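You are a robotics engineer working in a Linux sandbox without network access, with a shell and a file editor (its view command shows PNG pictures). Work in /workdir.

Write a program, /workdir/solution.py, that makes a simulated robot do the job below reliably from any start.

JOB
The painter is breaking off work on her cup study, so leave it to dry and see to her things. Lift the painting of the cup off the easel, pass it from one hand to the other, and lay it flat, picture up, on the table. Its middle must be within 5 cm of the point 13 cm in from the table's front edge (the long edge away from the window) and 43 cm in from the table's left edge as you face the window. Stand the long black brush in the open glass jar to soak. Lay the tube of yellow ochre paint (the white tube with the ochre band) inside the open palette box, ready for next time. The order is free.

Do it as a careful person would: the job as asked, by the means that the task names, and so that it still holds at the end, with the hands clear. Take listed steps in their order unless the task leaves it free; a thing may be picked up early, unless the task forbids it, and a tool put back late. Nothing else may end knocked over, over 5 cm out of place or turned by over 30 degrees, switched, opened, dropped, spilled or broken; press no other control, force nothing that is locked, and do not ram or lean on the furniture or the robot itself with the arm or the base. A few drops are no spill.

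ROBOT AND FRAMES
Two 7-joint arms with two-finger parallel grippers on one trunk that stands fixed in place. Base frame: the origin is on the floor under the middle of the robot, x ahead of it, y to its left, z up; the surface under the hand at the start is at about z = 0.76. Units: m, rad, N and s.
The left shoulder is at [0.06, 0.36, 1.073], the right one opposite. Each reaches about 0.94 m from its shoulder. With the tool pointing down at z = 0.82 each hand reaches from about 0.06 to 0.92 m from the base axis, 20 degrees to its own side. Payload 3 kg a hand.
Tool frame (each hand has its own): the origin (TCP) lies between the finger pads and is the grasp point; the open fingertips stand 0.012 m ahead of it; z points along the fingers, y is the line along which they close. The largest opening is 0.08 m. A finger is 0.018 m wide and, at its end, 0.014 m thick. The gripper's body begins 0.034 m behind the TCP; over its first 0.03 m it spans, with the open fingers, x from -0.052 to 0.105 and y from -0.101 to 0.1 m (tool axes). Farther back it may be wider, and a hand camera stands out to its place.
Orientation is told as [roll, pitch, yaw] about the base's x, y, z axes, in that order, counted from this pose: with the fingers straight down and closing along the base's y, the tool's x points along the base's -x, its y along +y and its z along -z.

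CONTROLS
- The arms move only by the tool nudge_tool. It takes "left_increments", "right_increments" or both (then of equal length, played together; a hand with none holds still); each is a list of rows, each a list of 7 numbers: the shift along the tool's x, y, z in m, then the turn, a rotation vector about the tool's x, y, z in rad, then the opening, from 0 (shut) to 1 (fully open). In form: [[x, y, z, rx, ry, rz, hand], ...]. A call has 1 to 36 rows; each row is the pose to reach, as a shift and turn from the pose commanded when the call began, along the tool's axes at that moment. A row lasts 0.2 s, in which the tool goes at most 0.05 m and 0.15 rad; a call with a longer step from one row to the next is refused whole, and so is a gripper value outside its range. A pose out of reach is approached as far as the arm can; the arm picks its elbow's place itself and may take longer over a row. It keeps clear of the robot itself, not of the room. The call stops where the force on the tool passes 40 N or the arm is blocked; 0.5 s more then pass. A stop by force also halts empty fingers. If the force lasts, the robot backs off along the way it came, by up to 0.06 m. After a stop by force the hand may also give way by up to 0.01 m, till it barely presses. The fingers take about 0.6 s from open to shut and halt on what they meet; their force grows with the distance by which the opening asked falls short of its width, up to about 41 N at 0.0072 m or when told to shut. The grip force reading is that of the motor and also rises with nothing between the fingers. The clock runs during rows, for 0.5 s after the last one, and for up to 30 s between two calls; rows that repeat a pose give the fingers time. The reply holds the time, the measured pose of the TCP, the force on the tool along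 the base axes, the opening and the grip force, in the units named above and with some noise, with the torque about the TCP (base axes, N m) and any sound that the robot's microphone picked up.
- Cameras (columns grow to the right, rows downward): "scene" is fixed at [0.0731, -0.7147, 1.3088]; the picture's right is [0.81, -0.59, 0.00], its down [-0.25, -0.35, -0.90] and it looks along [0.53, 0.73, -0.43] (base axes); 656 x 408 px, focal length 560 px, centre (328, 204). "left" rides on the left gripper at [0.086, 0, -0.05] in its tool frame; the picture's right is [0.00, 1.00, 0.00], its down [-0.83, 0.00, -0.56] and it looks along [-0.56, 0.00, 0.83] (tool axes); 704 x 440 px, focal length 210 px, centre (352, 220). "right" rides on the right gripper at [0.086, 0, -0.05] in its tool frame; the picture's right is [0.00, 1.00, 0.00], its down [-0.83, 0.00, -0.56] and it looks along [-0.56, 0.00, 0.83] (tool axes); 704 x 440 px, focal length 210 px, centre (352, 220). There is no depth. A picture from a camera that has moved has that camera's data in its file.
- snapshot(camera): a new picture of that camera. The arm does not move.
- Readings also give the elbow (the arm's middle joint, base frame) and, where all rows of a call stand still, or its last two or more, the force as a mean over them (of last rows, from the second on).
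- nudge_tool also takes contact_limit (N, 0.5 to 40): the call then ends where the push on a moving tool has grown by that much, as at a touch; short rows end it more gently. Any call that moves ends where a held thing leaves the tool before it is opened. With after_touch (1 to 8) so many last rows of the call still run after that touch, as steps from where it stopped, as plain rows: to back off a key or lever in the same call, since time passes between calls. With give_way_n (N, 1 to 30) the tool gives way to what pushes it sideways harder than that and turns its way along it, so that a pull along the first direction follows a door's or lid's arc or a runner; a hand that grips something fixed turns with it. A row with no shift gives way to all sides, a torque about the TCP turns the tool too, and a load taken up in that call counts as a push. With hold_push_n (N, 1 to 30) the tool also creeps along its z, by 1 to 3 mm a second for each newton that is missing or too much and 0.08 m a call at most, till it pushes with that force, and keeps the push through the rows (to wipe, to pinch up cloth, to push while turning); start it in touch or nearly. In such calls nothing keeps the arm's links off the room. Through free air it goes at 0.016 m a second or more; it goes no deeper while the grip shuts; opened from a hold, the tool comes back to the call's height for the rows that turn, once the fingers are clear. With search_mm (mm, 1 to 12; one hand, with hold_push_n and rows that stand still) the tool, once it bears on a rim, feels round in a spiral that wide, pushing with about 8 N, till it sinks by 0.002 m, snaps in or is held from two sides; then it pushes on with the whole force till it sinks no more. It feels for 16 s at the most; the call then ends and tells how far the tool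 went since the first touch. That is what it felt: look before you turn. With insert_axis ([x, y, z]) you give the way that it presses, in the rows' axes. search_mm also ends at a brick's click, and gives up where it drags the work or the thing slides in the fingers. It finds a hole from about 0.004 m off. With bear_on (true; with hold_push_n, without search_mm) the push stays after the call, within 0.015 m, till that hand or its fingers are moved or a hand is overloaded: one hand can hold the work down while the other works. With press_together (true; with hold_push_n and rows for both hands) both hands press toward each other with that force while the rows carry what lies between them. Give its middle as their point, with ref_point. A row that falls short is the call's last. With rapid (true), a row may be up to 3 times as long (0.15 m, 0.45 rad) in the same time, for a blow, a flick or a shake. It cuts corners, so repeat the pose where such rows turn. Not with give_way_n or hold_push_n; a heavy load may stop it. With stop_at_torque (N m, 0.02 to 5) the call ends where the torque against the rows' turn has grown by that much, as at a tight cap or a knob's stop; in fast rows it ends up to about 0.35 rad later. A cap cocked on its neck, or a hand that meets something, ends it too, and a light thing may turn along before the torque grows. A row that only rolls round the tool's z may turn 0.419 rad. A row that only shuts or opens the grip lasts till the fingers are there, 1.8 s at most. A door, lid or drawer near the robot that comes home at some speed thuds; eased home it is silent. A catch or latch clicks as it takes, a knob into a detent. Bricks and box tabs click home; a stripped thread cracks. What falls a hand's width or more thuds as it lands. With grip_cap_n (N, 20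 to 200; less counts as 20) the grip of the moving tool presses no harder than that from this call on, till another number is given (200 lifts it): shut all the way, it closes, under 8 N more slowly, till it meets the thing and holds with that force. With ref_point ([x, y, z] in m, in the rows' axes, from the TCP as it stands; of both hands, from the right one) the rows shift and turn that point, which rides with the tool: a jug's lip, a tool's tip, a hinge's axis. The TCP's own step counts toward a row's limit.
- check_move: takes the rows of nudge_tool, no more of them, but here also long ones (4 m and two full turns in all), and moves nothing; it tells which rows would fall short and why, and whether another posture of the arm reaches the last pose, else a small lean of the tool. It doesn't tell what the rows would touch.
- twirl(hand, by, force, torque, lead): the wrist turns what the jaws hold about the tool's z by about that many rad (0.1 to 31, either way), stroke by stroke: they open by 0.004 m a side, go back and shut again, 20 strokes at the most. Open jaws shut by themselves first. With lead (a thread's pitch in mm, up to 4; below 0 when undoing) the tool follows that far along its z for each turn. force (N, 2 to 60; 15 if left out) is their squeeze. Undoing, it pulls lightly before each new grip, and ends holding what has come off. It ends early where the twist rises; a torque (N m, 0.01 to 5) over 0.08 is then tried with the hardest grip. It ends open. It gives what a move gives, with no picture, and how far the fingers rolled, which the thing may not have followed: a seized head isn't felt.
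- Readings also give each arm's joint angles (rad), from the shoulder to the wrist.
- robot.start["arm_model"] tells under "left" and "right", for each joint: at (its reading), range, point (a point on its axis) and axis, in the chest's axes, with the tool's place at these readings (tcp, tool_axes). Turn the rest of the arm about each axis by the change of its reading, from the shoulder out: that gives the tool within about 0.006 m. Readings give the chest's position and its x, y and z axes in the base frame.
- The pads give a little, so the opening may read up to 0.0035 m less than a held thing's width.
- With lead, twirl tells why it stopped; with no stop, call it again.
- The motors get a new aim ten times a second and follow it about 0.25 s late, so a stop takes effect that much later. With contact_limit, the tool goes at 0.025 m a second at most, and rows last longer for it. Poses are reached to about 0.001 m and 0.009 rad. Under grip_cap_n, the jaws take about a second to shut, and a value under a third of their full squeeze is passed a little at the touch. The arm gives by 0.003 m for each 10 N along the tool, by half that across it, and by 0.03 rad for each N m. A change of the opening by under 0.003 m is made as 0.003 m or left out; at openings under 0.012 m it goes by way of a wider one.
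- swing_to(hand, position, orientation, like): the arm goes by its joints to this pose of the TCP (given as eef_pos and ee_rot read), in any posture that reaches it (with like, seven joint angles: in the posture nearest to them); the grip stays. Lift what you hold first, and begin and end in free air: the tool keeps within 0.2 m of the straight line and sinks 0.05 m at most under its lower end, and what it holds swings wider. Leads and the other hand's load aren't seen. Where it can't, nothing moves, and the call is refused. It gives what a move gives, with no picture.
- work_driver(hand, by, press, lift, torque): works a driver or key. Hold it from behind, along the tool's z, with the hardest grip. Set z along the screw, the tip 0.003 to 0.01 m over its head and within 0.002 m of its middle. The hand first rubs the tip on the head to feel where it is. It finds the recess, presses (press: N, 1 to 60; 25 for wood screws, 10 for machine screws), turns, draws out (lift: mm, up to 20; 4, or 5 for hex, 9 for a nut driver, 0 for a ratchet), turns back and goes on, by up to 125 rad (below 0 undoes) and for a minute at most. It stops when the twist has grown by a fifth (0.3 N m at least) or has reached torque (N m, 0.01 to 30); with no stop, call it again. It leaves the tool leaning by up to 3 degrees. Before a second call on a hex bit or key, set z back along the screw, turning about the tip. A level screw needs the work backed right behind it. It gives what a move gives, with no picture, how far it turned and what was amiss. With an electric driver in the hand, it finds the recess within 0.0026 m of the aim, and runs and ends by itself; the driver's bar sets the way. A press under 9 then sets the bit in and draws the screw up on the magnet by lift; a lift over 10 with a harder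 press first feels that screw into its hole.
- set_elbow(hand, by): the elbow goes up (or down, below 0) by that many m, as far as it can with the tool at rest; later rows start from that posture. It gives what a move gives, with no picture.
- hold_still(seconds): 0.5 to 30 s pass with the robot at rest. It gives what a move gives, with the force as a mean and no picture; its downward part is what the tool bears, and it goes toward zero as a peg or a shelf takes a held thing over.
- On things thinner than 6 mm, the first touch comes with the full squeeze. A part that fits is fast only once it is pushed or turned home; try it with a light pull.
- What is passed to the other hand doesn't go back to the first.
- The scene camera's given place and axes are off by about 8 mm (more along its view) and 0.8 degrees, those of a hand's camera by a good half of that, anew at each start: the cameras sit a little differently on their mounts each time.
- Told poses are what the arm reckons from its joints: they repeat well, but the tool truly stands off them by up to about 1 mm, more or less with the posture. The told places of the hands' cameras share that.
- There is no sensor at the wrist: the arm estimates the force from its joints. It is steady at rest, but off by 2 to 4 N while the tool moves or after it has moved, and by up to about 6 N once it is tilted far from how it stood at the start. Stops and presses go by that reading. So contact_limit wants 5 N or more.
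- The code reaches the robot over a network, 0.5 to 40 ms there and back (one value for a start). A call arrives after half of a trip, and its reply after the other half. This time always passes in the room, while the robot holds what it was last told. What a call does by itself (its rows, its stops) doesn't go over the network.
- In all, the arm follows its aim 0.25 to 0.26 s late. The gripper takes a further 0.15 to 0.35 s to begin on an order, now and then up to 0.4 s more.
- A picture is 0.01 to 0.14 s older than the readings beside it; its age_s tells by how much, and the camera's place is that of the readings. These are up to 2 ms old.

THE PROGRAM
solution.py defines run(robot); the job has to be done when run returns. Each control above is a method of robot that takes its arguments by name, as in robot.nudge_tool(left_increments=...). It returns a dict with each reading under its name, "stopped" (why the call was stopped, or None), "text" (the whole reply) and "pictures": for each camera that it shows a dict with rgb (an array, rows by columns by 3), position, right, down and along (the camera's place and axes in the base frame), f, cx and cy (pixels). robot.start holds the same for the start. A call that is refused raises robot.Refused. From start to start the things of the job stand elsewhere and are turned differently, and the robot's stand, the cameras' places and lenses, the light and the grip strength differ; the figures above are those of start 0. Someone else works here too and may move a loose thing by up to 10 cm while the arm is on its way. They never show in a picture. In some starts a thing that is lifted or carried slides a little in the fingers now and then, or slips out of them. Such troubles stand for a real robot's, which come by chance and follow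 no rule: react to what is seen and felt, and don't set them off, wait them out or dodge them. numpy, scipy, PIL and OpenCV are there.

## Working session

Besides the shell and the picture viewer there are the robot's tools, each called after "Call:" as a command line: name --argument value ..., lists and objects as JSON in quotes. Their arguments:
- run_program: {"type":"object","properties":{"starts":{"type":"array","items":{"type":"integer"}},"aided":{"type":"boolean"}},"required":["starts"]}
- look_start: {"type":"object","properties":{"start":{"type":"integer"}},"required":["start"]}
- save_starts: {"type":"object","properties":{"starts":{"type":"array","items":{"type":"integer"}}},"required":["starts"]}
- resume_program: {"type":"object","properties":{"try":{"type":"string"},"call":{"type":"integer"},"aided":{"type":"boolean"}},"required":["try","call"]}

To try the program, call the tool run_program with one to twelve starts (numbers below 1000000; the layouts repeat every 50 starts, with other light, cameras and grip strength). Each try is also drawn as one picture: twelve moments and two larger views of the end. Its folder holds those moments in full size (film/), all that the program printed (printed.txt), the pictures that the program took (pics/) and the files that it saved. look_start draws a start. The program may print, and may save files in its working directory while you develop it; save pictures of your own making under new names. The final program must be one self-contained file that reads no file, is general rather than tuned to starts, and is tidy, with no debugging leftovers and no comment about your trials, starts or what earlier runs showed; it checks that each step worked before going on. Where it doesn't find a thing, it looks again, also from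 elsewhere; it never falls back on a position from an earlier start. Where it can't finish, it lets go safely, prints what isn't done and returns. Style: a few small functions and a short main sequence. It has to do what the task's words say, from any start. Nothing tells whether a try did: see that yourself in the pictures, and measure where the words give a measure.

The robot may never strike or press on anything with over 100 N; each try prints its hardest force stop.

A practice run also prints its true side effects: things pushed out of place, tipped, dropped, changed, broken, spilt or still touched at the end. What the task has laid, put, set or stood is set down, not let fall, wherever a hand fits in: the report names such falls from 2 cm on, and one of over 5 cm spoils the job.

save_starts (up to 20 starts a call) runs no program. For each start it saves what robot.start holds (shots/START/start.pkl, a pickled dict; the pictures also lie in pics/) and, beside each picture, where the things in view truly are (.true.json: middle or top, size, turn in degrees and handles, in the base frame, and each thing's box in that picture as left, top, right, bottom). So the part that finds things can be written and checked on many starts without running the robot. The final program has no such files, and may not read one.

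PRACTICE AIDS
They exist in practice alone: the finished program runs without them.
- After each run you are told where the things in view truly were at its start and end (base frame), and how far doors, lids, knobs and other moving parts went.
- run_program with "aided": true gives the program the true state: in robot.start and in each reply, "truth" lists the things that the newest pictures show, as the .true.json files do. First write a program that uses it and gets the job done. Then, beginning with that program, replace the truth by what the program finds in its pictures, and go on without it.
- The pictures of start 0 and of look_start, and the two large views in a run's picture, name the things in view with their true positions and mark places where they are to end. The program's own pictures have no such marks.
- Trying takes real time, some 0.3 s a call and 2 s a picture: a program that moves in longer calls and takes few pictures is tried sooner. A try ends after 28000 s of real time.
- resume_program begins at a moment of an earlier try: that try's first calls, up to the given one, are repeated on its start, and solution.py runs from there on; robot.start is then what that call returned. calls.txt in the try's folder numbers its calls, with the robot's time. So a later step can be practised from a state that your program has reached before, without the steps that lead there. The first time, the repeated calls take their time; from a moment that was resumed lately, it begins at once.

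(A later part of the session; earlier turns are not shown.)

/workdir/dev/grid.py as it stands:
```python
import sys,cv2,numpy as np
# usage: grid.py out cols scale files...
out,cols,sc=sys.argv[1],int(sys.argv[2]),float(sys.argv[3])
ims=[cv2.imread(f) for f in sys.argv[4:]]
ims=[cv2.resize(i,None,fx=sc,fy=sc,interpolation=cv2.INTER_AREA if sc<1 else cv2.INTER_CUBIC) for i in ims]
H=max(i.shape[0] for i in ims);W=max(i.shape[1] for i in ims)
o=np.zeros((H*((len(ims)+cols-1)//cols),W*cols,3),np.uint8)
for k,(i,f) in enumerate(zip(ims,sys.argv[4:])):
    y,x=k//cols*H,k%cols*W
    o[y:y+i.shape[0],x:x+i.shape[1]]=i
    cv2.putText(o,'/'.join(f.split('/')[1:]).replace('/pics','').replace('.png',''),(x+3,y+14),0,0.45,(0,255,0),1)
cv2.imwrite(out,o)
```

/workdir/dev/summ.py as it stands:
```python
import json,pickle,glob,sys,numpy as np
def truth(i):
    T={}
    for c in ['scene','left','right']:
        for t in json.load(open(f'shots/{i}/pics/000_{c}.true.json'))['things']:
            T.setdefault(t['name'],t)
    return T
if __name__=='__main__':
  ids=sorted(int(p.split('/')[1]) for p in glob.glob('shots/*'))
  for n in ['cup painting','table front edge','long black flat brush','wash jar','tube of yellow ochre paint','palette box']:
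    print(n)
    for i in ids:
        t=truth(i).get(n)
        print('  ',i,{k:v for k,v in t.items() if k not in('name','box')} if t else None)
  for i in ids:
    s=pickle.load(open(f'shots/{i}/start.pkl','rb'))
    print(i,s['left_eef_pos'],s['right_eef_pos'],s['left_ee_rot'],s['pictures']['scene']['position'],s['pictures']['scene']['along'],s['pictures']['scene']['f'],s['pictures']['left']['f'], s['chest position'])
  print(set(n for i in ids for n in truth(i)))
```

View /workdir/view/a.png

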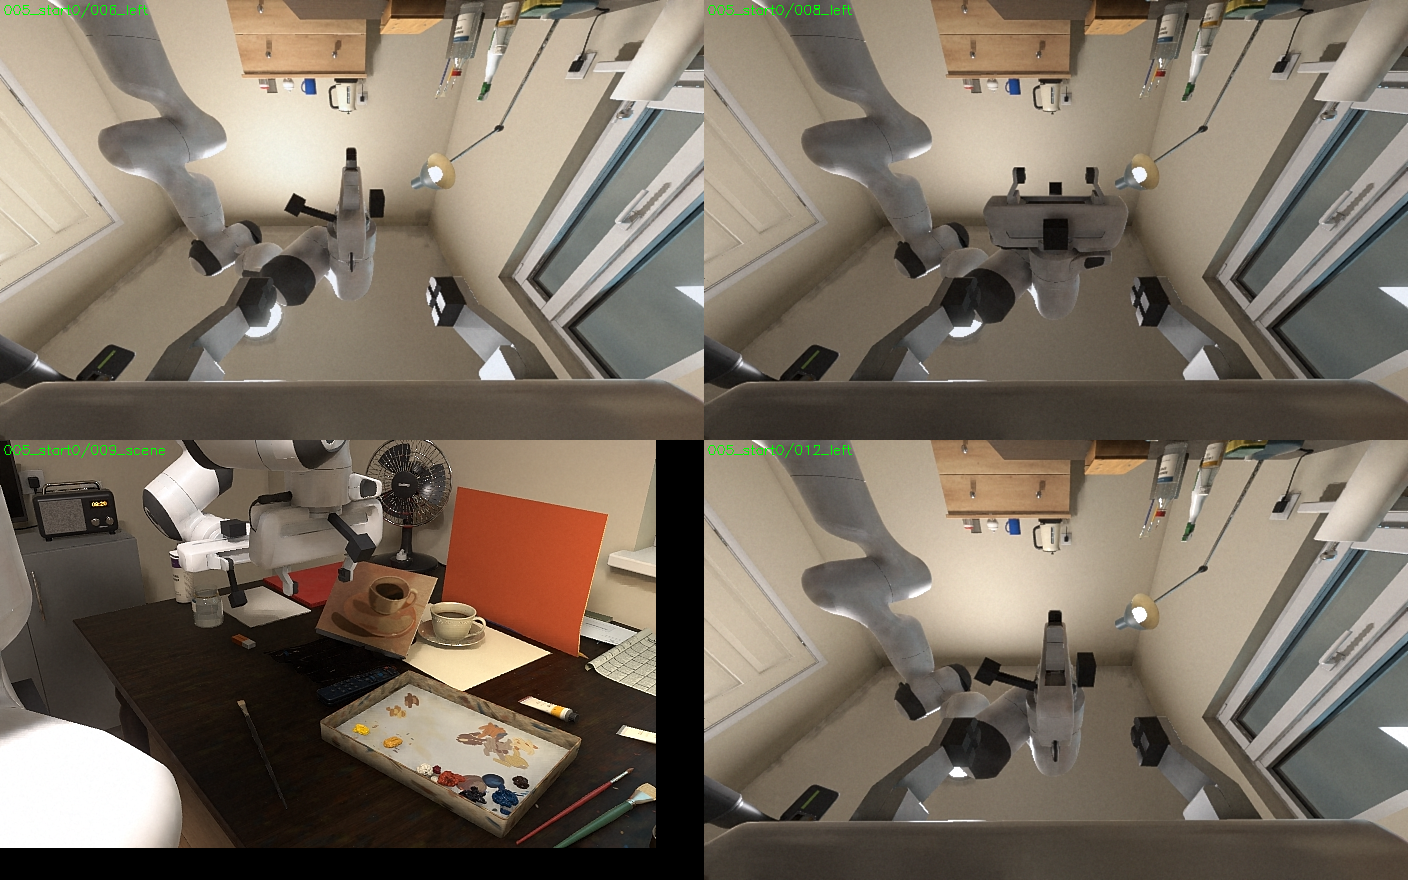

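```bash
cd /workdir; cat > dev/util.py <<'E'
import json,cv2,numpy as np,glob,pickle
def load(p):
    d=json.load(open(p.replace('.png','.json'))); d={k:(np.array(v) if isinstance(v,list) else v) for k,v in d.items()}
    d['rgb']=cv2.imread(p)[:,:,::-1].copy(); return d
def proj(c,P):
    d=np.asarray(P,float)-c['position']; z=d@c['along']
    return np.stack([c['cx']+c['f']*(d@c['right'])/z,c['cy']+c['f']*(d@c['down'])/z],-1)
def rect(c,o,u,v,ur,vr,res,grid=0.01,gain=1.0):
    a=np.arange(ur[0],ur[1],res);b=np.arange(vr[0],vr[1],res)
    P=np.array(o)+a[None,:,None]*np.array(u)+b[:,None,None]*np.array(v)
    p=proj(c,P).astype(np.float32)
    im=cv2.remap(c['rgb'][:,:,::-1].copy(),p[...,0]-0.5,p[...,1]-0.5,cv2.INTER_CUBIC)
    im=(255*(im/255.)**(1/gain)).astype(np.uint8)
    if grid:
        for g in np.arange(np.ceil(ur[0]/grid),ur[1]/grid):
            x=int(round((g*grid-ur[0])/res)); cv2.line(im,(x,0),(x,12 if g%5 else len(b)),(0,255,0),1)
            if g%5==0: cv2.putText(im,'%.2f'%(g*grid),(x+2,24),0,0.4,(0,255,255),1)
        for g in np.arange(np.ceil(vr[0]/grid),vr[1]/grid):
            y=int(round((g*grid-vr[0])/res)); cv2.line(im,(0,y),(12 if g%5 else len(a),y),(0,255,0),1)
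            if g%5==0: cv2.putText(im,'%.2f'%(g*grid),(14,y-2),0,0.4,(0,255,255),1)
    return im
E
python3 - <<'E'
import sys; sys.path.insert(0,'dev')
from util import *
d='runs/005_start0/pics/'
a=rect(load(d+'006_left.png'),[0.5,-0.12,1.05],[-1,0,0],[0,0,-1],(-0.1,0.15),(-0.25,0.04),0.0005)
b=rect(load(d+'008_left.png'),[0.5,-0.08,1.05],[-1,0,0],[0,0,-1],(-0.14,0.14),(-0.25,0.04),0.0005)
cv2.imwrite('view/a.png',np.hstack([a,b]))
E
```

```text
(no output)
```

View /workdir/view/a.png

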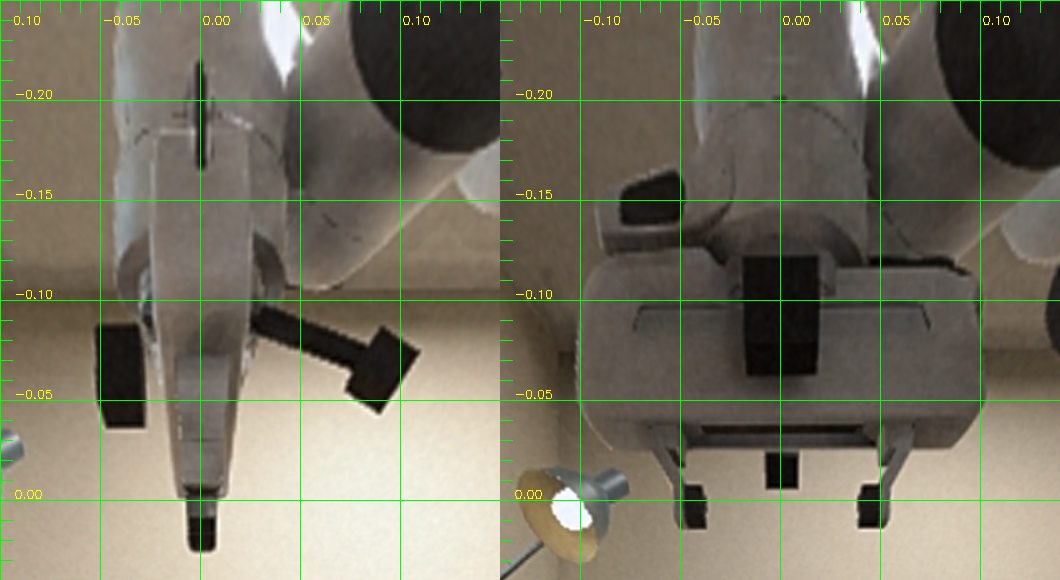

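```bash
cd /workdir
cat > dev/kin.py <<'E'
import numpy as np,pickle
from scipy.spatial.transform import Rotation as Rot
S=pickle.load(open('/workdir/shots/0/start.pkl','rb')); M=S['arm_model']; CH=np.array([0,0,1.073])
def fk(h,q):
    m=M[h]; R=np.eye(3); t=np.zeros(3); P=[];A=[]
    for p,a,d in zip(np.array(m['point']),np.array(m['axis']),q-np.array(m['at'])):
        P.append(R@p+t+CH);A.append(R@a)
        r=Rot.from_rotvec(a/np.linalg.norm(a)*d).as_matrix()
        t=t+R@(p-r@p);R=R@r
    return R@np.array(m['tcp'])+t+CH,R@np.array(m['tool_axes']).T,np.array(P),np.array(A)
def ik(h,p,R,q0,n=150,null=0.1):
    lo,hi=np.array(M[h]['range']).T; q=np.array(q0,float)
    for i in range(n):
        t,r,P,A=fk(h,q)
        e=np.r_[p-t,0.3*Rot.from_matrix(R@r.T).as_rotvec()]
        J=np.r_[np.cross(A,t-P).T,0.3*A.T]
        Ji=J.T@np.linalg.inv(J@J.T+(1e-4+0.1*e@e)*np.eye(6))
        d=Ji@e
        if i<n-30: d+=(np.eye(7)-np.linalg.pinv(J)@J)@(np.array(q0)-q)*null
        q=np.clip(q+d*min(1,0.3/np.abs(d).max()),lo,hi)
    return q,np.linalg.norm(e)
def frame(z,y):
    z=np.array(z,float);z/=np.linalg.norm(z);y=np.array(y,float);y-=z*(y@z);y/=np.linalg.norm(y)
    return np.c_[np.cross(y,z),y,z]
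def stretch(h,p,R):
    "least shoulder-wrist distance (limit .7194)"
    sh=np.array([0.06,0.36 if h=='left' else -0.36,1.073]); w=p-0.207*R[:,2]-sh
    al=w@R[:,2]; return np.hypot(al,np.sqrt(w@w-al*al)-0.088)
E
python3 - <<'E'
import sys; sys.path.insert(0,'dev')
from kin import *
np.set_printoptions(precision=3,suppress=True,linewidth=150)
a=np.array([np.cos(np.radians(-74)),np.sin(np.radians(-74)),0]); hb=np.array([-a[1],a[0],0]); u=hb*np.cos(np.radians(52))+[0,0,np.sin(np.radians(52))]; n=np.cross(a,u)
for xe,ye in [(.33,-.1),(.43,-.2),(.48,-.2)]:
  for dl in [0,15,30]:
    c=np.array([xe+.388,ye+.272,.86]); d=np.radians(dl)
    p=c-a*0.105+u*0.055; R=frame(a*np.cos(d)-u*np.sin(d),n)
    q,e=ik('left',p,R,[0,0.3,0,2,1.2,1.5,0.5]); t,r,P,A=fk('left',q)
    print(xe,ye,dl,q,round(e,4),round(stretch('left',p,R),3),'elbow',P[3],'wrist',P[4])
for xe,ye in [(.33,-.1),(.33,-.2),(.48,-.1)]:
  for th in [0,24,50]:
   for s in(1,-1):
    d=np.radians(th);R=frame([0,np.cos(d),-np.sin(d)],[0,0,s]); p=np.array([xe,ye+.29,.84])
    q,e=ik('right',p,R,[0.3,0.2,0,2.3,1.2,1.5,0.0]); t,r,P,A=fk('right',q)
    print('lay',xe,ye,th,s,R[:,0],q,round(e,4),'elbow',P[3],'wrist',P[4])
E
```

```text
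0.33 -0.1 0 [-0.219  0.768  0.034  1.763  1.626  1.503  1.271] 0.0 0.552 elbow [0.333 0.418 1.243] wrist [0.616 0.467 0.976]
0.33 -0.1 15 [-0.139  0.758 -0.046  1.668  1.414  1.477  1.397] 0.0 0.574 elbow [0.334 0.402 1.246] wrist [0.642 0.463 1.011]
0.33 -0.1 30 [-0.055  0.773 -0.125  1.55   1.203  1.495  1.52 ] 0.0 0.602 elbow [0.338 0.386 1.242] wrist [0.67  0.452 1.042]
0.43 -0.2 0 [-0.099  1.011  0.138  1.33   1.667  1.309  1.441] 0.0 0.64 elbow [0.371 0.38  1.172] wrist [0.705 0.364 0.966]
0.43 -0.2 15 [-0.032  1.033  0.041  1.191  1.44   1.343  1.622] 0.0 0.662 elbow [0.374 0.367 1.164] wrist [0.729 0.365 0.996]
0.43 -0.2 30 [ 0.024  1.113 -0.049  0.968  1.226  1.446  1.804] 0.0 0.691 elbow [0.38  0.356 1.139] wrist [0.755 0.36  1.024]
0.48 -0.2 0 [-0.081  1.212  0.153  0.976  1.602  1.283  1.598] 0.0 0.689 elbow [0.384 0.374 1.108] wrist [0.746 0.362 0.956]
0.48 -0.2 15 [-0.035  1.326  0.068  0.687  1.363  1.369  1.837] 0.0 0.711 elbow [0.387 0.366 1.07 ] wrist [0.769 0.367 0.98 ]
0.48 -0.2 30 [-0.179  1.372  0.537  0.613  0.627  1.363  2.02 ] 0.0239 0.74 elbow [0.386 0.376 1.066] wrist [0.775 0.367 1.008]
lay 0.33 -0.1 0 1 [-1.  0.  0.] [ 0.747  0.646  0.17   2.247  2.43   1.31  -1.483] 0.0 elbow [ 0.238 -0.176  1.276] wrist [ 0.322 -0.017  0.928]
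lay 0.33 -0.1 0 -1 [1. 0. 0.] [0.311 0.767 0.583 2.215 2.295 1.117 1.489] 0.0 elbow [ 0.302 -0.235  1.253] wrist [ 0.337 -0.017  0.928]
lay 0.33 -0.1 24 1 [-1.  0.  0.] [ 0.959  0.499  0.062  2.195  2.401  0.774 -1.27 ] 0.0 elbow [ 0.184 -0.174  1.311] wrist [0.304 0.035 1.001]
lay 0.33 -0.1 24 -1 [1. 0. 0.] [0.465 0.591 0.557 2.156 2.381 0.607 1.662] 0.0 elbow [ 0.25  -0.216  1.296] wrist [0.322 0.037 1.004]
lay 0.33 -0.1 50 1 [-1.  0.  0.] [ 1.081  0.498  0.084  2.071  1.88   0.243 -0.669] 0.0 elbow [ 0.159 -0.16   1.311] wrist [0.261 0.099 1.034]
lay 0.33 -0.1 50 -1 [1. 0. 0.] [ 0.394  0.773  0.782  1.818  2.612 -0.161  1.359] 0.0 elbow [ 0.28  -0.205  1.258] wrist [0.349 0.123 1.054]
lay 0.33 -0.2 0 1 [-1.  0.  0.] [ 0.594  0.553  0.136  2.48   2.275  1.443 -1.531] 0.0 elbow [ 0.249 -0.219  1.299] wrist [ 0.327 -0.117  0.928]
lay 0.33 -0.2 0 -1 [1. 0. 0.] [0.228 0.621 0.465 2.46  2.18  1.29  1.511] 0.0 elbow [ 0.289 -0.269  1.287] wrist [ 0.335 -0.117  0.928]
lay 0.33 -0.2 24 1 [-1.  0.  0.] [ 0.769  0.357  0.1    2.464  2.306  0.896 -1.338] 0.0 elbow [ 0.189 -0.224  1.34 ] wrist [ 0.31  -0.064  1.002]
lay 0.33 -0.2 24 -1 [1. 0. 0.] [0.419 0.397 0.438 2.448 2.286 0.804 1.719] 0.0 elbow [ 0.22  -0.25   1.336] wrist [ 0.317 -0.064  1.004]
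lay 0.33 -0.2 50 1 [-1.  0.  0.] [ 0.942  0.325  0.105  2.343  2.004  0.336 -0.897] 0.0 elbow [ 0.158 -0.211  1.346] wrist [0.275 0.01  1.043]
lay 0.33 -0.2 50 -1 [1. 0. 0.] [0.438 0.404 0.615 2.303 2.049 0.178 2.077] 0.0003 elbow [ 0.208 -0.238  1.337] wrist [0.287 0.016 1.048]
lay 0.48 -0.1 0 1 [-1.  0.  0.] [ 0.607  0.799  0.121  1.904  2.191  1.232 -1.27 ] 0.0 elbow [ 0.287 -0.19   1.235] wrist [ 0.454 -0.017  0.924]
lay 0.48 -0.1 0 -1 [1. 0. 0.] [0.329 0.861 0.425 1.884 2.059 1.072 1.785] 0.0 elbow [ 0.322 -0.235  1.222] wrist [ 0.461 -0.017  0.926]
lay 0.48 -0.1 24 1 [-1.  0.  0.] [ 0.771  0.674  0.042  1.887  2.043  0.774 -1.022] 0.0 elbow [ 0.245 -0.175  1.268] wrist [0.434 0.031 0.993]
lay 0.48 -0.1 24 -1 [1. 0. 0.] [0.509 0.711 0.34  1.868 1.962 0.639 2.049] 0.0 elbow [ 0.278 -0.207  1.262] wrist [0.44  0.033 0.996]
lay 0.48 -0.1 50 1 [-1.  0.  0.] [ 0.83   0.654  0.101  1.842  1.367  0.362 -0.355] 0.0 elbow [ 0.227 -0.164  1.274] wrist [0.398 0.08  1.018]
lay 0.48 -0.1 50 -1 [1. 0. 0.] [ 0.931  0.649 -0.008  1.853  1.564  0.39   2.077] 0.1711 elbow [ 0.214 -0.155  1.275] wrist [0.393 0.081 1.016]
```

```bash
cd /workdir; cat > dev/motion.py <<'E'
import warnings

import cv2
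import numpy as np
from scipy.spatial.transform import Rotation as Rot

warnings.filterwarnings("ignore", message="Gimbal lock")

X, Y, Z = np.eye(3)
DOWN = np.diag([-1.0, 1.0, -1.0])
TABLE = 0.76


def unit(v):
    return np.asarray(v, float) / np.linalg.norm(v)


def turn(axis, degrees):
    return Rot.from_rotvec(unit(axis) * np.radians(degrees)).as_matrix()


def frame(z, y):
    """Tool axes with the fingers along z, closing as nearly as possible along y."""
    z = unit(z)
    y = unit(y - z * (y @ z))
    return np.c_[np.cross(y, z), y, z]


class Arm:
    def __init__(self, robot, name):
        self.robot, self.name = robot, name
        self.grip = 1.0
        self.read(robot.start)

    def read(self, reply):
        self.p = np.array(reply[self.name + "_eef_pos"])
        self.R = Rot.from_euler("xyz", reply[self.name + "_ee_rot"]).as_matrix() @ DOWN
        self.q = np.array(reply[self.name + "_joint angles"])
        self.opening = reply[self.name + "_opening"]
        self.force = np.array(reply[self.name + "_contact_force"])
        self.reply = reply
        if reply["stopped"]:
            print("STOP", self.name, reply["stopped"])
        return reply["stopped"]

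    def play(self, poses, **options):
        for k in range(0, len(poses), 36):
            rows = [[*self.R.T @ (p - self.p), *Rot.from_matrix(self.R.T @ R).as_rotvec(), g]
                    for p, R, g in poses[k:k + 36]]
            self.grip = rows[-1][6]
            if self.read(self.robot.nudge_tool(**{self.name + "_increments": np.round(rows, 5).tolist()}, **options)):
                return False
        return True

    def move(self, p=None, R=None, grip=None, step=0.035, **options):
        p = self.p if p is None else np.asarray(p, float)
        R = self.R if R is None else R
        grip = self.grip if grip is None else grip
        w = Rot.from_matrix(self.R.T @ R).as_rotvec()
        n = int(np.ceil(max(np.linalg.norm(p - self.p) / step, np.linalg.norm(w) / 0.11, 1)))
        return self.play([(self.p + (p - self.p) * s, self.R @ Rot.from_rotvec(w * s).as_matrix(), grip)
                          for s in np.arange(1, n + 1) / n], **options)

    def swing(self, p, R, like=None):
        extra = {} if like is None else {"like": list(map(float, like))}
        self.read(self.robot.swing_to(hand=self.name, position=list(map(float, p)),
                                      orientation=Rot.from_matrix(R @ DOWN).as_euler("xyz").tolist(), **extra))

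    def jaws(self, grip, **options):
        self.play([(self.p, self.R, grip)] * 4, **options)

    def look(self):
        self.read(self.robot.hold_still(seconds=0.5))
        reply = self.robot.snapshot(camera=self.name)
        self.truth = {t['name']: t for t in reply.get('truth', [])}
        return reply["pictures"][self.name]

    def log(self, tag):
        print(tag, self.name, 't', self.reply['time_s'], 'p', self.p.round(4), 'open', self.opening, 'ff', self.reply[self.name+'_finger_force'], 'F', self.force, 'q', self.q, self.reply.get('sound', ''))
E
cat > dev/a1.py <<'E'

np.set_printoptions(precision=4, suppress=True, linewidth=170)
def tr(a,n):
    t=a.truth.get(n); print('   truth',n,t and (t.get('centre'),t.get('yaw'),t.get('tilt'),t.get('foot_top_z')))
def painting(robot,L,Rt,T):
    e=T['table front edge']['top']; goal=np.array([e[0],e[1]+0.4,TABLE])
    t=T['cup painting']; c=np.array(t['centre']); yaw=np.radians(t['yaw']); tl=np.radians(t['tilt'])
    a=np.array([np.cos(yaw),np.sin(yaw),0]); u=np.cross(Z,a)*np.cos(tl)+Z*np.sin(tl); n=np.cross(a,u)
    P=np.c_[a,u,n]
    G=frame(turn(n,-12)@a,n); g=c-a*0.108+u*0.055+n*0.001
    print('G',G[:,2])
    Rt.move([0.45,-0.35,1.1],DOWN)
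    L.move([0.5,0.3,1.12],DOWN)
    L.look()
    pre=g-G[:,2]*0.05
    L.move(pre+Z*0.13,G,grip=0.55); L.log('above'); L.look()
    L.move(pre,G); L.log('pre'); L.look()
    L.move(g,G,step=0.015); L.log('at'); L.look(); robot.snapshot(camera='scene')
    L.jaws(0); L.log('shut'); L.look(); tr(L,'cup painting')
    held_p,held_R=L.R.T@(c-L.p),L.R.T@P
    L.move(L.p+u*0.025+n*0.01,step=0.008); L.log('lift1')
    L.move(L.p+Z*0.09-X*0.03,step=0.02); L.log('lift2'); L.look(); tr(L,'cup painting')
    H=np.c_[-Y,X,Z]; hc=np.array([0.47,0.03,1.0])
    R=H@held_R.T
    L.move(hc-R@held_p,R,step=0.025); L.log('hand'); L.look(); tr(L,'cup painting')
    G2=frame(Y,Z); g2=hc-Y*0.108
    Rt.move([0.47,-0.2,1.15],frame([0,1,-1],Z)@turn(Z,-90)); Rt.log('view'); Rt.look(); tr(Rt,'cup painting')
    Rt.move(g2-Y*0.07,G2); Rt.log('pre'); Rt.look(); tr(Rt,'cup painting')
    Rt.move(g2,G2,step=0.015); Rt.look()
    Rt.jaws(0); Rt.log('shut'); L.look(); L.log('other')
    held_p,held_R=Rt.R.T@(hc-Rt.p),Rt.R.T@H
    L.jaws(1); L.move(L.p-L.R[:,2]*0.06); L.look(); tr(L,'cup painting')
    L.move([goal[0],0.55,1.12],frame([0,-1,-2],X)); L.log('away'); L.look(); tr(L,'cup painting')
    far=goal+Y*0.12; th=24
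    d=turn(X,-th)@Y
    G3=frame(d,Z); p3=far+Z*0.002-d*0.228
    Rt.move(p3+Z*0.04,G3,step=0.025); Rt.log('over'); L.look(); tr(L,'cup painting')
    Rt.move(p3,G3,step=0.008); Rt.log('touch'); L.look(); tr(L,'cup painting')
    # open with the lower pad staying under the edge
    edge=np.array([0,-0.002,-0.012])
    E0=Rt.p+Rt.R@edge
    poses=[]
    for s in np.linspace(0,1,7)[1:]:
        poses.append((Rt.p,Rt.R,s))
    Rt.play(poses+poses[-1:]*2); Rt.log('open'); L.look(); tr(L,'cup painting'); robot.snapshot(camera='scene')
    edge=np.array([0,-0.04,-0.008])
    E0=Rt.p+Rt.R@edge
    G4=frame(turn(X,-50)@Y,Z)
    h1=0.002+0.014*np.cos(np.radians(50))+0.014*np.sin(np.radians(50))
    E1=np.array([goal[0],far[1]-0.239,TABLE+h1])
    Rt.move(E1-G4@np.array([0,-0.04,-0.002]),G4,step=0.005); Rt.log('low'); L.look(); tr(L,'cup painting'); robot.snapshot(camera='scene')
    Rt.move(Rt.p-Y*0.03,step=0.003); Rt.log('out'); L.look(); tr(L,'cup painting')
    Rt.move(Rt.p-Y*0.03+Z*0.15); L.look(); tr(L,'cup painting'); print('goal',goal)
def run(robot):
    L,Rt=Arm(robot,'left'),Arm(robot,'right')
    T={t['name']:t for t in robot.start['truth']}
    painting(robot,L,Rt,T)
E
cat dev/motion.py dev/a1.py > solution.py
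```

```text
(no output)
```

Call:
run_program --starts '[39]' --aided true

```text
start 39: the program ran to its end; ended at 70 s after 63 calls; force stops 0; side effects: canvas was dropped, not set down; cup painting was let fall 20 cm into its place; picture: runs/006_start39/film.png
truly, at the start (base frame, m): cup painting middle [0.768, 0.122, 0.86], turned -74.0 degrees; table front edge top [0.38, -0.15, 0.76], turned -90.0 degrees; long black flat brush middle [0.364, -0.162, 0.764], turned 156.0 degrees; wash jar top [0.756, 0.327, 0.764], turned -175.0 degrees; tube of yellow ochre paint middle [0.85, -0.277, 0.767], turned -90.0 degrees; palette top [0.645, -0.213, 0.764], turned -91.0 degrees; palette box middle [0.645, -0.213, 0.777], turned -91.0 degrees; remote number zero key middle [0.555, -0.021, 0.78], slid to -0.0 (shut 0.0, open 0.001); remote number eight key middle [0.57, -0.021, 0.78], slid to -0.0 (shut 0.0, open 0.001); remote number five key middle [0.585, -0.021, 0.78], slid to -0.0 (shut 0.0, open 0.001); remote number seven key middle [0.57, -0.008, 0.78], slid to -0.0 (shut 0.0, open 0.001); blob of brown paint middle [0.659, -0.077, 0.773], slid to -0.0 (shut 0.0, open 0.002); remote number four key middle [0.585, -0.008, 0.78], slid to -0.0 (shut 0.0, open 0.001); blob of yellow ochre paint middle [0.706, -0.275, 0.773], slid to -0.0 (shut 0.0, open 0.002); blob of crimson paint middle [0.717, -0.184, 0.772], slid to -0.0 (shut 0.0, open 0.002); television remote middle [0.619, -0.021, 0.77], turned -90.0 degrees
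truly, at the end (base frame, m): cup painting middle [0.458, 0.06, 0.763], turned -105.0 degrees; table front edge top [0.38, -0.15, 0.76], turned -90.0 degrees; long black flat brush middle [0.364, -0.162, 0.764], turned 156.0 degrees; wash jar top [0.756, 0.327, 0.764], turned -175.0 degrees; tube of yellow ochre paint middle [0.85, -0.277, 0.767], turned -90.0 degrees; palette top [0.645, -0.213, 0.764], turned -91.0 degrees; eraser middle [0.535, 0.3, 0.766], turned -80.0 degrees; black paint rag middle [0.642, 0.104, 0.766], its own corners [[0.544, 0.23, 0.761], [0.584, -0.002, 0.762], [0.749, -0.006, 0.761], [0.704, 0.196, 0.77]], 72% lying open; remote number zero key middle [0.556, -0.022, 0.78], slid to -0.0 (shut 0.0, open 0.001); remote number seven key middle [0.571, -0.009, 0.78], slid to -0.0 (shut 0.0, open 0.001); remote number eight key middle [0.571, -0.022, 0.78], slid to -0.0 (shut 0.0, open 0.001); remote number four key middle [0.586, -0.009, 0.78], slid to -0.0 (shut 0.0, open 0.001); remote number nine key middle [0.571, -0.035, 0.78], slid to -0.0 (shut 0.0, open 0.001); table easel middle [0.773, 0.125, 0.842], turned -74.0 degrees; remote number five key middle [0.586, -0.022, 0.78], slid to -0.0 (shut 0.0, open 0.001); remote number one key middle [0.601, -0.009, 0.78], slid to -0.0 (shut 0.0, open 0.001)
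truly, parts that move: remote number zero key slides from 0 (shut) to 1 (open) mm: -0 at the start, -0 to -0 on the way, -0 at the end; remote number eight key slides from 0 (shut) to 1 (open) mm: -0 at the start, -0 to -0 on the way, -0 at the end; remote number five key slides from 0 (shut) to 1 (open) mm: -0 at the start, -0 to -0 on the way, -0 at the end; remote number seven key slides from 0 (shut) to 1 (open) mm: -0 at the start, -0 to -0 on the way, -0 at the end; blob of brown paint slides from 0 (shut) to 2 (open) mm: -0 at the start, -0 to -0 on the way, -0 at the end; remote number four key slides from 0 (shut) to 1 (open) mm: -0 at the start, -0 to -0 on the way, -0 at the end; blob of yellow ochre paint slides from 0 (shut) to 2 (open) mm: -0 at the start, -0 to -0 on the way, -0 at the end; blob of crimson paint slides from 0 (shut) to 2 (open) mm: -0 at the start, -0 to -0 on the way, -0 at the end
  1.562] 
   truth cup painting ([0.718, 0.135, 0.946], -84.0, 52, [0.85, 1.043])
hand left t 23.9 p [0.5554 0.1524 1.0046] open 0.0037 ff 36.8 F [-1.6 -1.4 -0.6] q [ 0.367  0.37  -0.4    2.157  1.489  1.758  2.07 ] 
   truth cup painting ([0.466, 0.058, 0.991], -104.0, 7, [0.973, 1.01])
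view right t 28.7 p [ 0.47   -0.1993  1.1495] open 0.0801 ff 0.0 F [-1.7 -0.1  1.1] q [ 0.834 -0.564 -0.632  2.466  0.52   0.997 -1.583] 
   truth cup painting ([0.466, 0.058, 0.991], -104.0, 7, [0.973, 1.01])
pre right t 33.4 p [ 0.4707 -0.1487  0.9999] open 0.0801 ff 0.1 F [-3.4  1.4  4.9] q [ 1.025  0.208 -1.025  2.55   1.669  1.724 -1.079] 
   truth cup painting ([0.466, 0.058, 0.991], -104.0, 7, [0.973, 1.01])
shut right t 39.3 p [ 0.469  -0.0781  0.9999] open 0.0036 ff 36.6 F [-3.7  1.   4.6] q [ 1.1    0.197 -0.909  2.527  1.815  1.613 -1.065] 
other left t 40.3 p [0.5555 0.1523 1.0047] open 0.0037 ff 36.9 F [-2.   1.1  0.6] q [ 0.36   0.377 -0.394  2.154  1.492  1.772  2.082] 
   truth cup painting ([0.467, 0.059, 0.987], -105.0, 6, [0.972, 1.002])
away left t 45.3 p [0.5636 0.2149 1.0078] open 0.0799 ff 0.0 F [-2.1 -0.8 -0.7] q [ 0.501  0.45  -0.693  2.114  1.47   1.936  2.073] 
   truth cup painting ([0.467, 0.059, 0.987], -105.0, 6, [0.972, 1.002])
STOP right stopped in row 4 (right hand): the held thing left the tool; the commanded pose is now the measured one
over right t 47.6 p [ 0.4427 -0.0073  0.9694] open 0.0 ff 28.5 F [-1.8  0.7  4.1] q [ 1.26   0.204 -0.838  2.525  1.96   1.389 -1.059] 
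   truth cup painting ([0.46, 0.089, 0.763], -105.0, 0, [0.76, 0.765])
touch right t 54.5 p [0.3803 0.1623 0.8547] open 0.0 ff 28.4 F [-2.2  0.8  2.7] q [ 1.466  0.543 -0.565  2.232  2.328  0.993 -1.012] 
   truth cup painting ([0.46, 0.089, 0.763], -105.0, 0, [0.76, 0.765])
open right t 58.9 p [0.3801 0.162  0.8545] open 0.0801 ff 0.1 F [-2.2  1.   2.6] q [ 1.468  0.543 -0.565  2.234  2.328  0.995 -1.012] 
   truth cup painting ([0.46, 0.089, 0.763], -105.0, 0, [0.76, 0.765])
low right t 62.4 p [0.3807 0.1634 0.808 ] open 0.0796 ff 0.1 F [-1.7 -0.8  8.6] q [ 1.564  0.651 -0.565  2.08   1.944  0.604 -0.59 ] 
   truth cup painting ([0.46, 0.088, 0.762], -105.0, 0, [0.76, 0.765])
out right t 66.0 p [0.3789 0.1345 0.8081] open 0.0792 ff 0.0 F [-2.9  5.3  7.3] q [ 1.552  0.6   -0.574  2.161  1.97   0.621 -0.667] 
   truth cup painting ([0.458, 0.061, 0.762], -105.0, 0, [0.76, 0.765])
   truth cup painting ([0.458, 0.06, 0.763], -105.0, 0, [0.76, 0.765])
goal [0.38 0.25 0.76]
```

```bash
cd /workdir; d=runs/006_start39; head -14 $d/printed.txt; ls $d/pics | grep png | tr '\n' ' '; python3 dev/grid.py view/a.png 3 0.75 $(ls $d/pics/*.png | sed -n '4,15p')
```

```text
G [ 0.1466 -0.9755 -0.1638]
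above left t 9.2 p [0.7627 0.2838 1.0415] open 0.044 ff 0.1 F [-1.7 -0.5 -0.3] q [-0.105  0.628 -0.094  1.562  1.464  1.536  1.625] 
pre left t 11.6 p [0.763  0.2832 0.9123] open 0.044 ff 0.0 F [-1.7 -1.4 -0.6] q [-0.098  0.848 -0.098  1.51   1.496  1.511  1.459] 
at left t 13.9 p [0.7699 0.2353 0.904 ] open 0.044 ff 0.0 F [-2.3 -1.1  0.3] q [-0.051  0.866 -0.058  1.501  1.531  1.443  1.463] 
shut left t 16.6 p [0.7701 0.2353 0.904 ] open 0.0037 ff 37.1 F [-2.3 -0.8  0.2] q [-0.051  0.866 -0.058  1.499  1.531  1.442  1.461] 
   truth cup painting ([0.767, 0.122, 0.86], -74.0, 52, [0.788, 0.933])
lift1 left t 19.0 p [0.7771 0.2376 0.9293] open 0.0037 ff 37.1 F [-1.5 -0.9 -1.1] q [-0.056  0.838 -0.056  1.485  1.522  1.449  1.503] 
lift2 left t 20.5 p [0.7475 0.2375 1.02  ] open 0.0037 ff 36.5 F [-1.9 -1.4 -1.8] q [-0.033  0.595 -0.086  1.669  1.511  1.464  1.562] 
   truth cup painting ([0.718, 0.135, 0.946], -84.0, 52, [0.85, 1.043])
hand left t 23.9 p [0.5554 0.1524 1.0046] open 0.0037 ff 36.8 F [-1.6 -1.4 -0.6] q [ 0.367  0.37  -0.4    2.157  1.489  1.758  2.07 ] 
   truth cup painting ([0.466, 0.058, 0.991], -104.0, 7, [0.973, 1.01])
view right t 28.7 p [ 0.47   -0.1993  1.1495] open 0.0801 ff 0.0 F [-1.7 -0.1  1.1] q [ 0.834 -0.564 -0.632  2.466  0.52   0.997 -1.583] 
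   truth cup painting ([0.466, 0.058, 0.991], -104.0, 7, [0.973, 1.01])
pre right t 33.4 p [ 0.4707 -0.1487  0.9999] open 0.0801 ff 0.1 F [-3.4  1.4  4.9] q [ 1.025  0.208 -1.025  2.55   1.669  1.724 -1.079] 
000_left.png 000_right.png 000_scene.png 004_left.png 008_left.png 011_left.png 015_left.png 016_scene.png 019_left.png 024_left.png 027_left.png 031_right.png 035_right.png 038_right.png 042_left.png 046_left.png 050_left.png 053_left.png 057_left.png 061_left.png 062_scene.png 065_left.png 066_scene.png 069_left.png 073_left.png 
```

View /workdir/view/a.png

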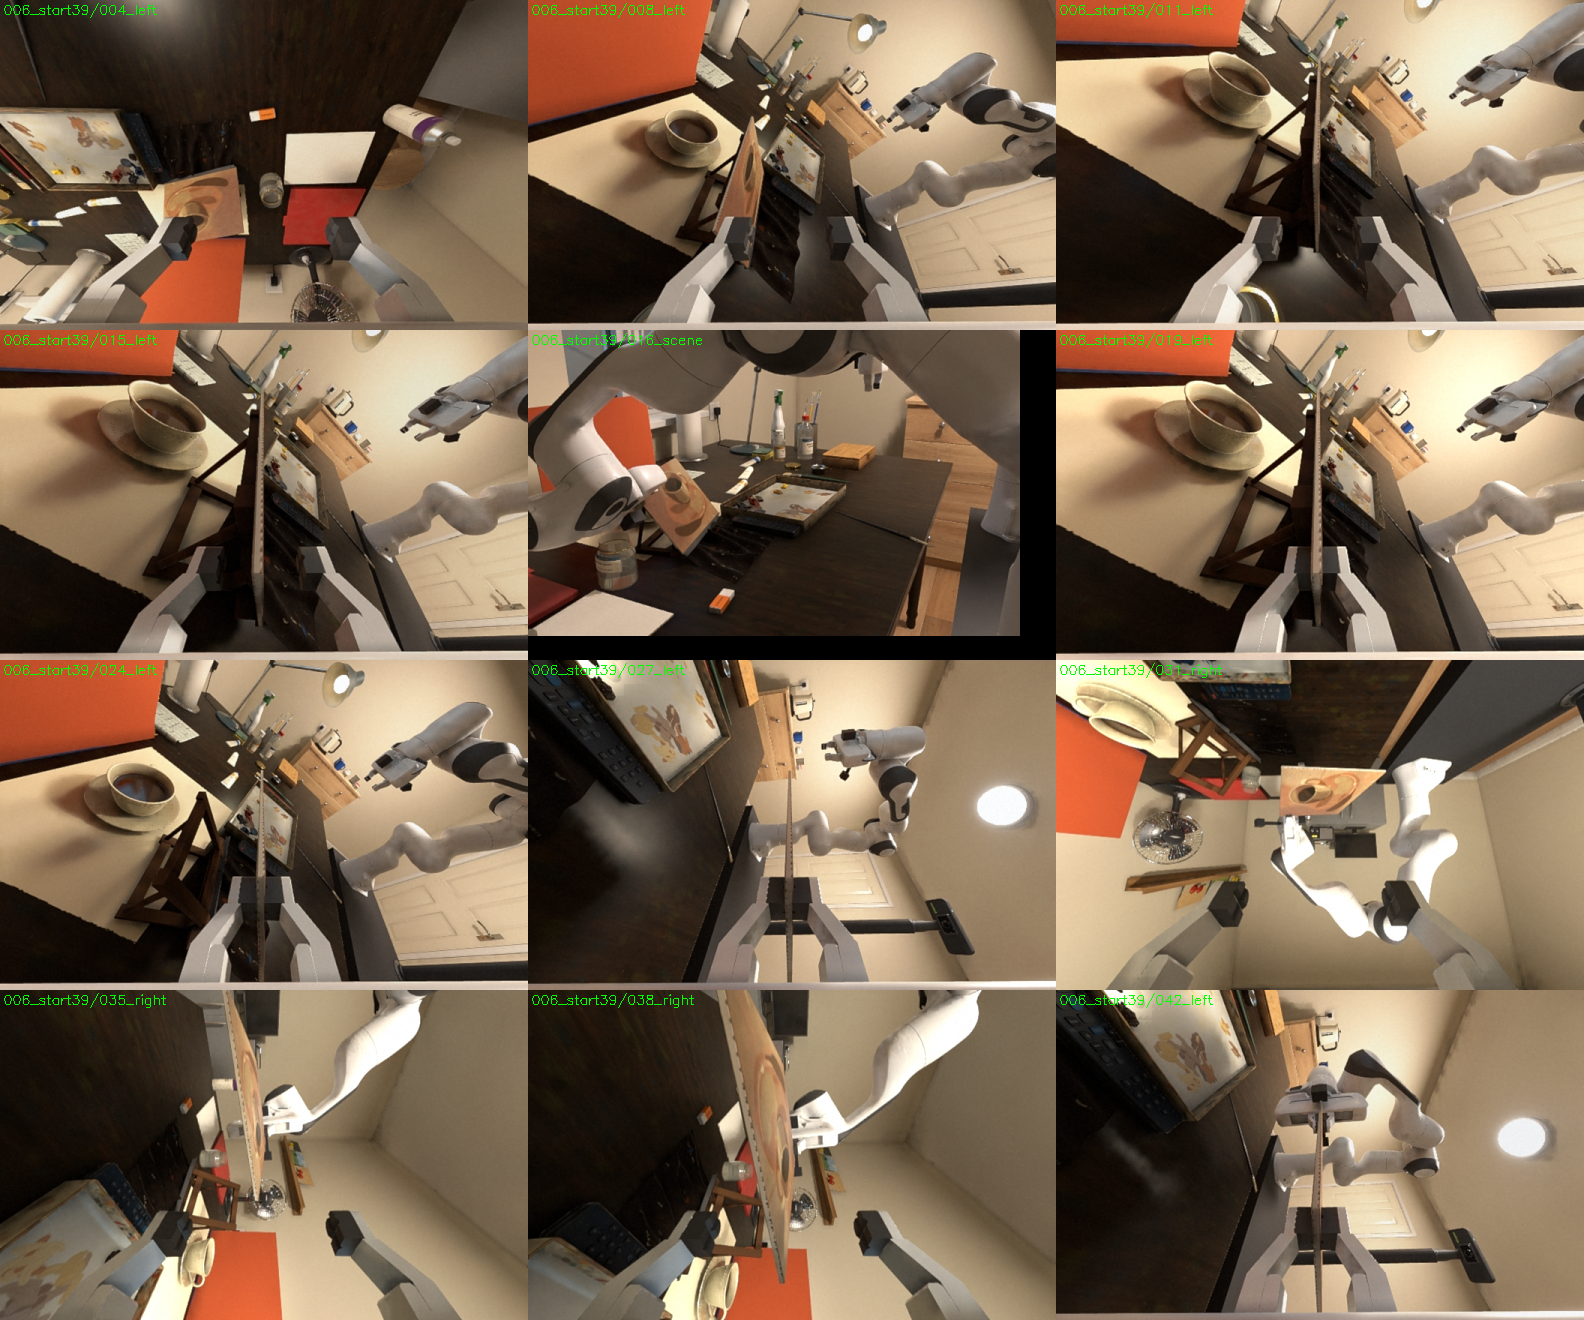

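```bash
cd /workdir; cat > dev/a1.py <<'E'

np.set_printoptions(precision=4, suppress=True, linewidth=170)
def tr(a,n,tag=''):
    t={t['name']:t for t in a.reply['truth']}.get(n)
    if t: 
        c=a.R.T@(np.array(t['centre'])-a.p)
        print('  ',tag,a.reply['time_s'],'in tool',c,'ang %.1f r %.4f'%(np.degrees(np.arctan2(c[0],c[2])),np.linalg.norm(c)),t['yaw'],t['tilt'],'open',a.opening,'ff',a.reply[a.name+'_finger_force'],'F',a.force,'q7',a.q[6])
def run(robot):
    L,Rt=Arm(robot,'left'),Arm(robot,'right')
    T={t['name']:t for t in robot.start['truth']}
    N='cup painting'
    t=T['cup painting']; c=np.array(t['centre']); yaw=np.radians(t['yaw']); tl=np.radians(t['tilt'])
    a=np.array([np.cos(yaw),np.sin(yaw),0]); u=np.cross(Z,a)*np.cos(tl)+Z*np.sin(tl); n=np.cross(a,u)
    G=frame(turn(n,-3)@a,n); g=c-a*0.098+u*0.055+n*0.001
    Rt.move([0.45,-0.35,1.1],DOWN)
    L.move([0.5,0.3,1.12],DOWN)
    pre=g-G[:,2]*0.06
    L.move(pre+Z*0.13,G,grip=0.55)
    L.move(pre,G)
    L.move(g,G,step=0.015); tr(L,N,'at')
    L.jaws(0); tr(L,N,'shut')
    for k in range(3):
        L.move(L.p+u*0.008+n*0.003,step=0.008); tr(L,N,'up')
    for k in range(4):
        L.read(robot.hold_still(seconds=1.0)); tr(L,N,'still')
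    for k in range(3):
        L.move(L.p+Z*0.03-X*0.01,step=0.02); tr(L,N,'lift')
    for k in range(5):
        L.move(L.p-X*0.04,step=0.02); tr(L,N,'carry')
    for k in range(4):
        L.read(robot.hold_still(seconds=2.0)); tr(L,N,'still')
    L.look()
E
cat dev/motion.py dev/a1.py > solution.py
```

```text
(no output)
```

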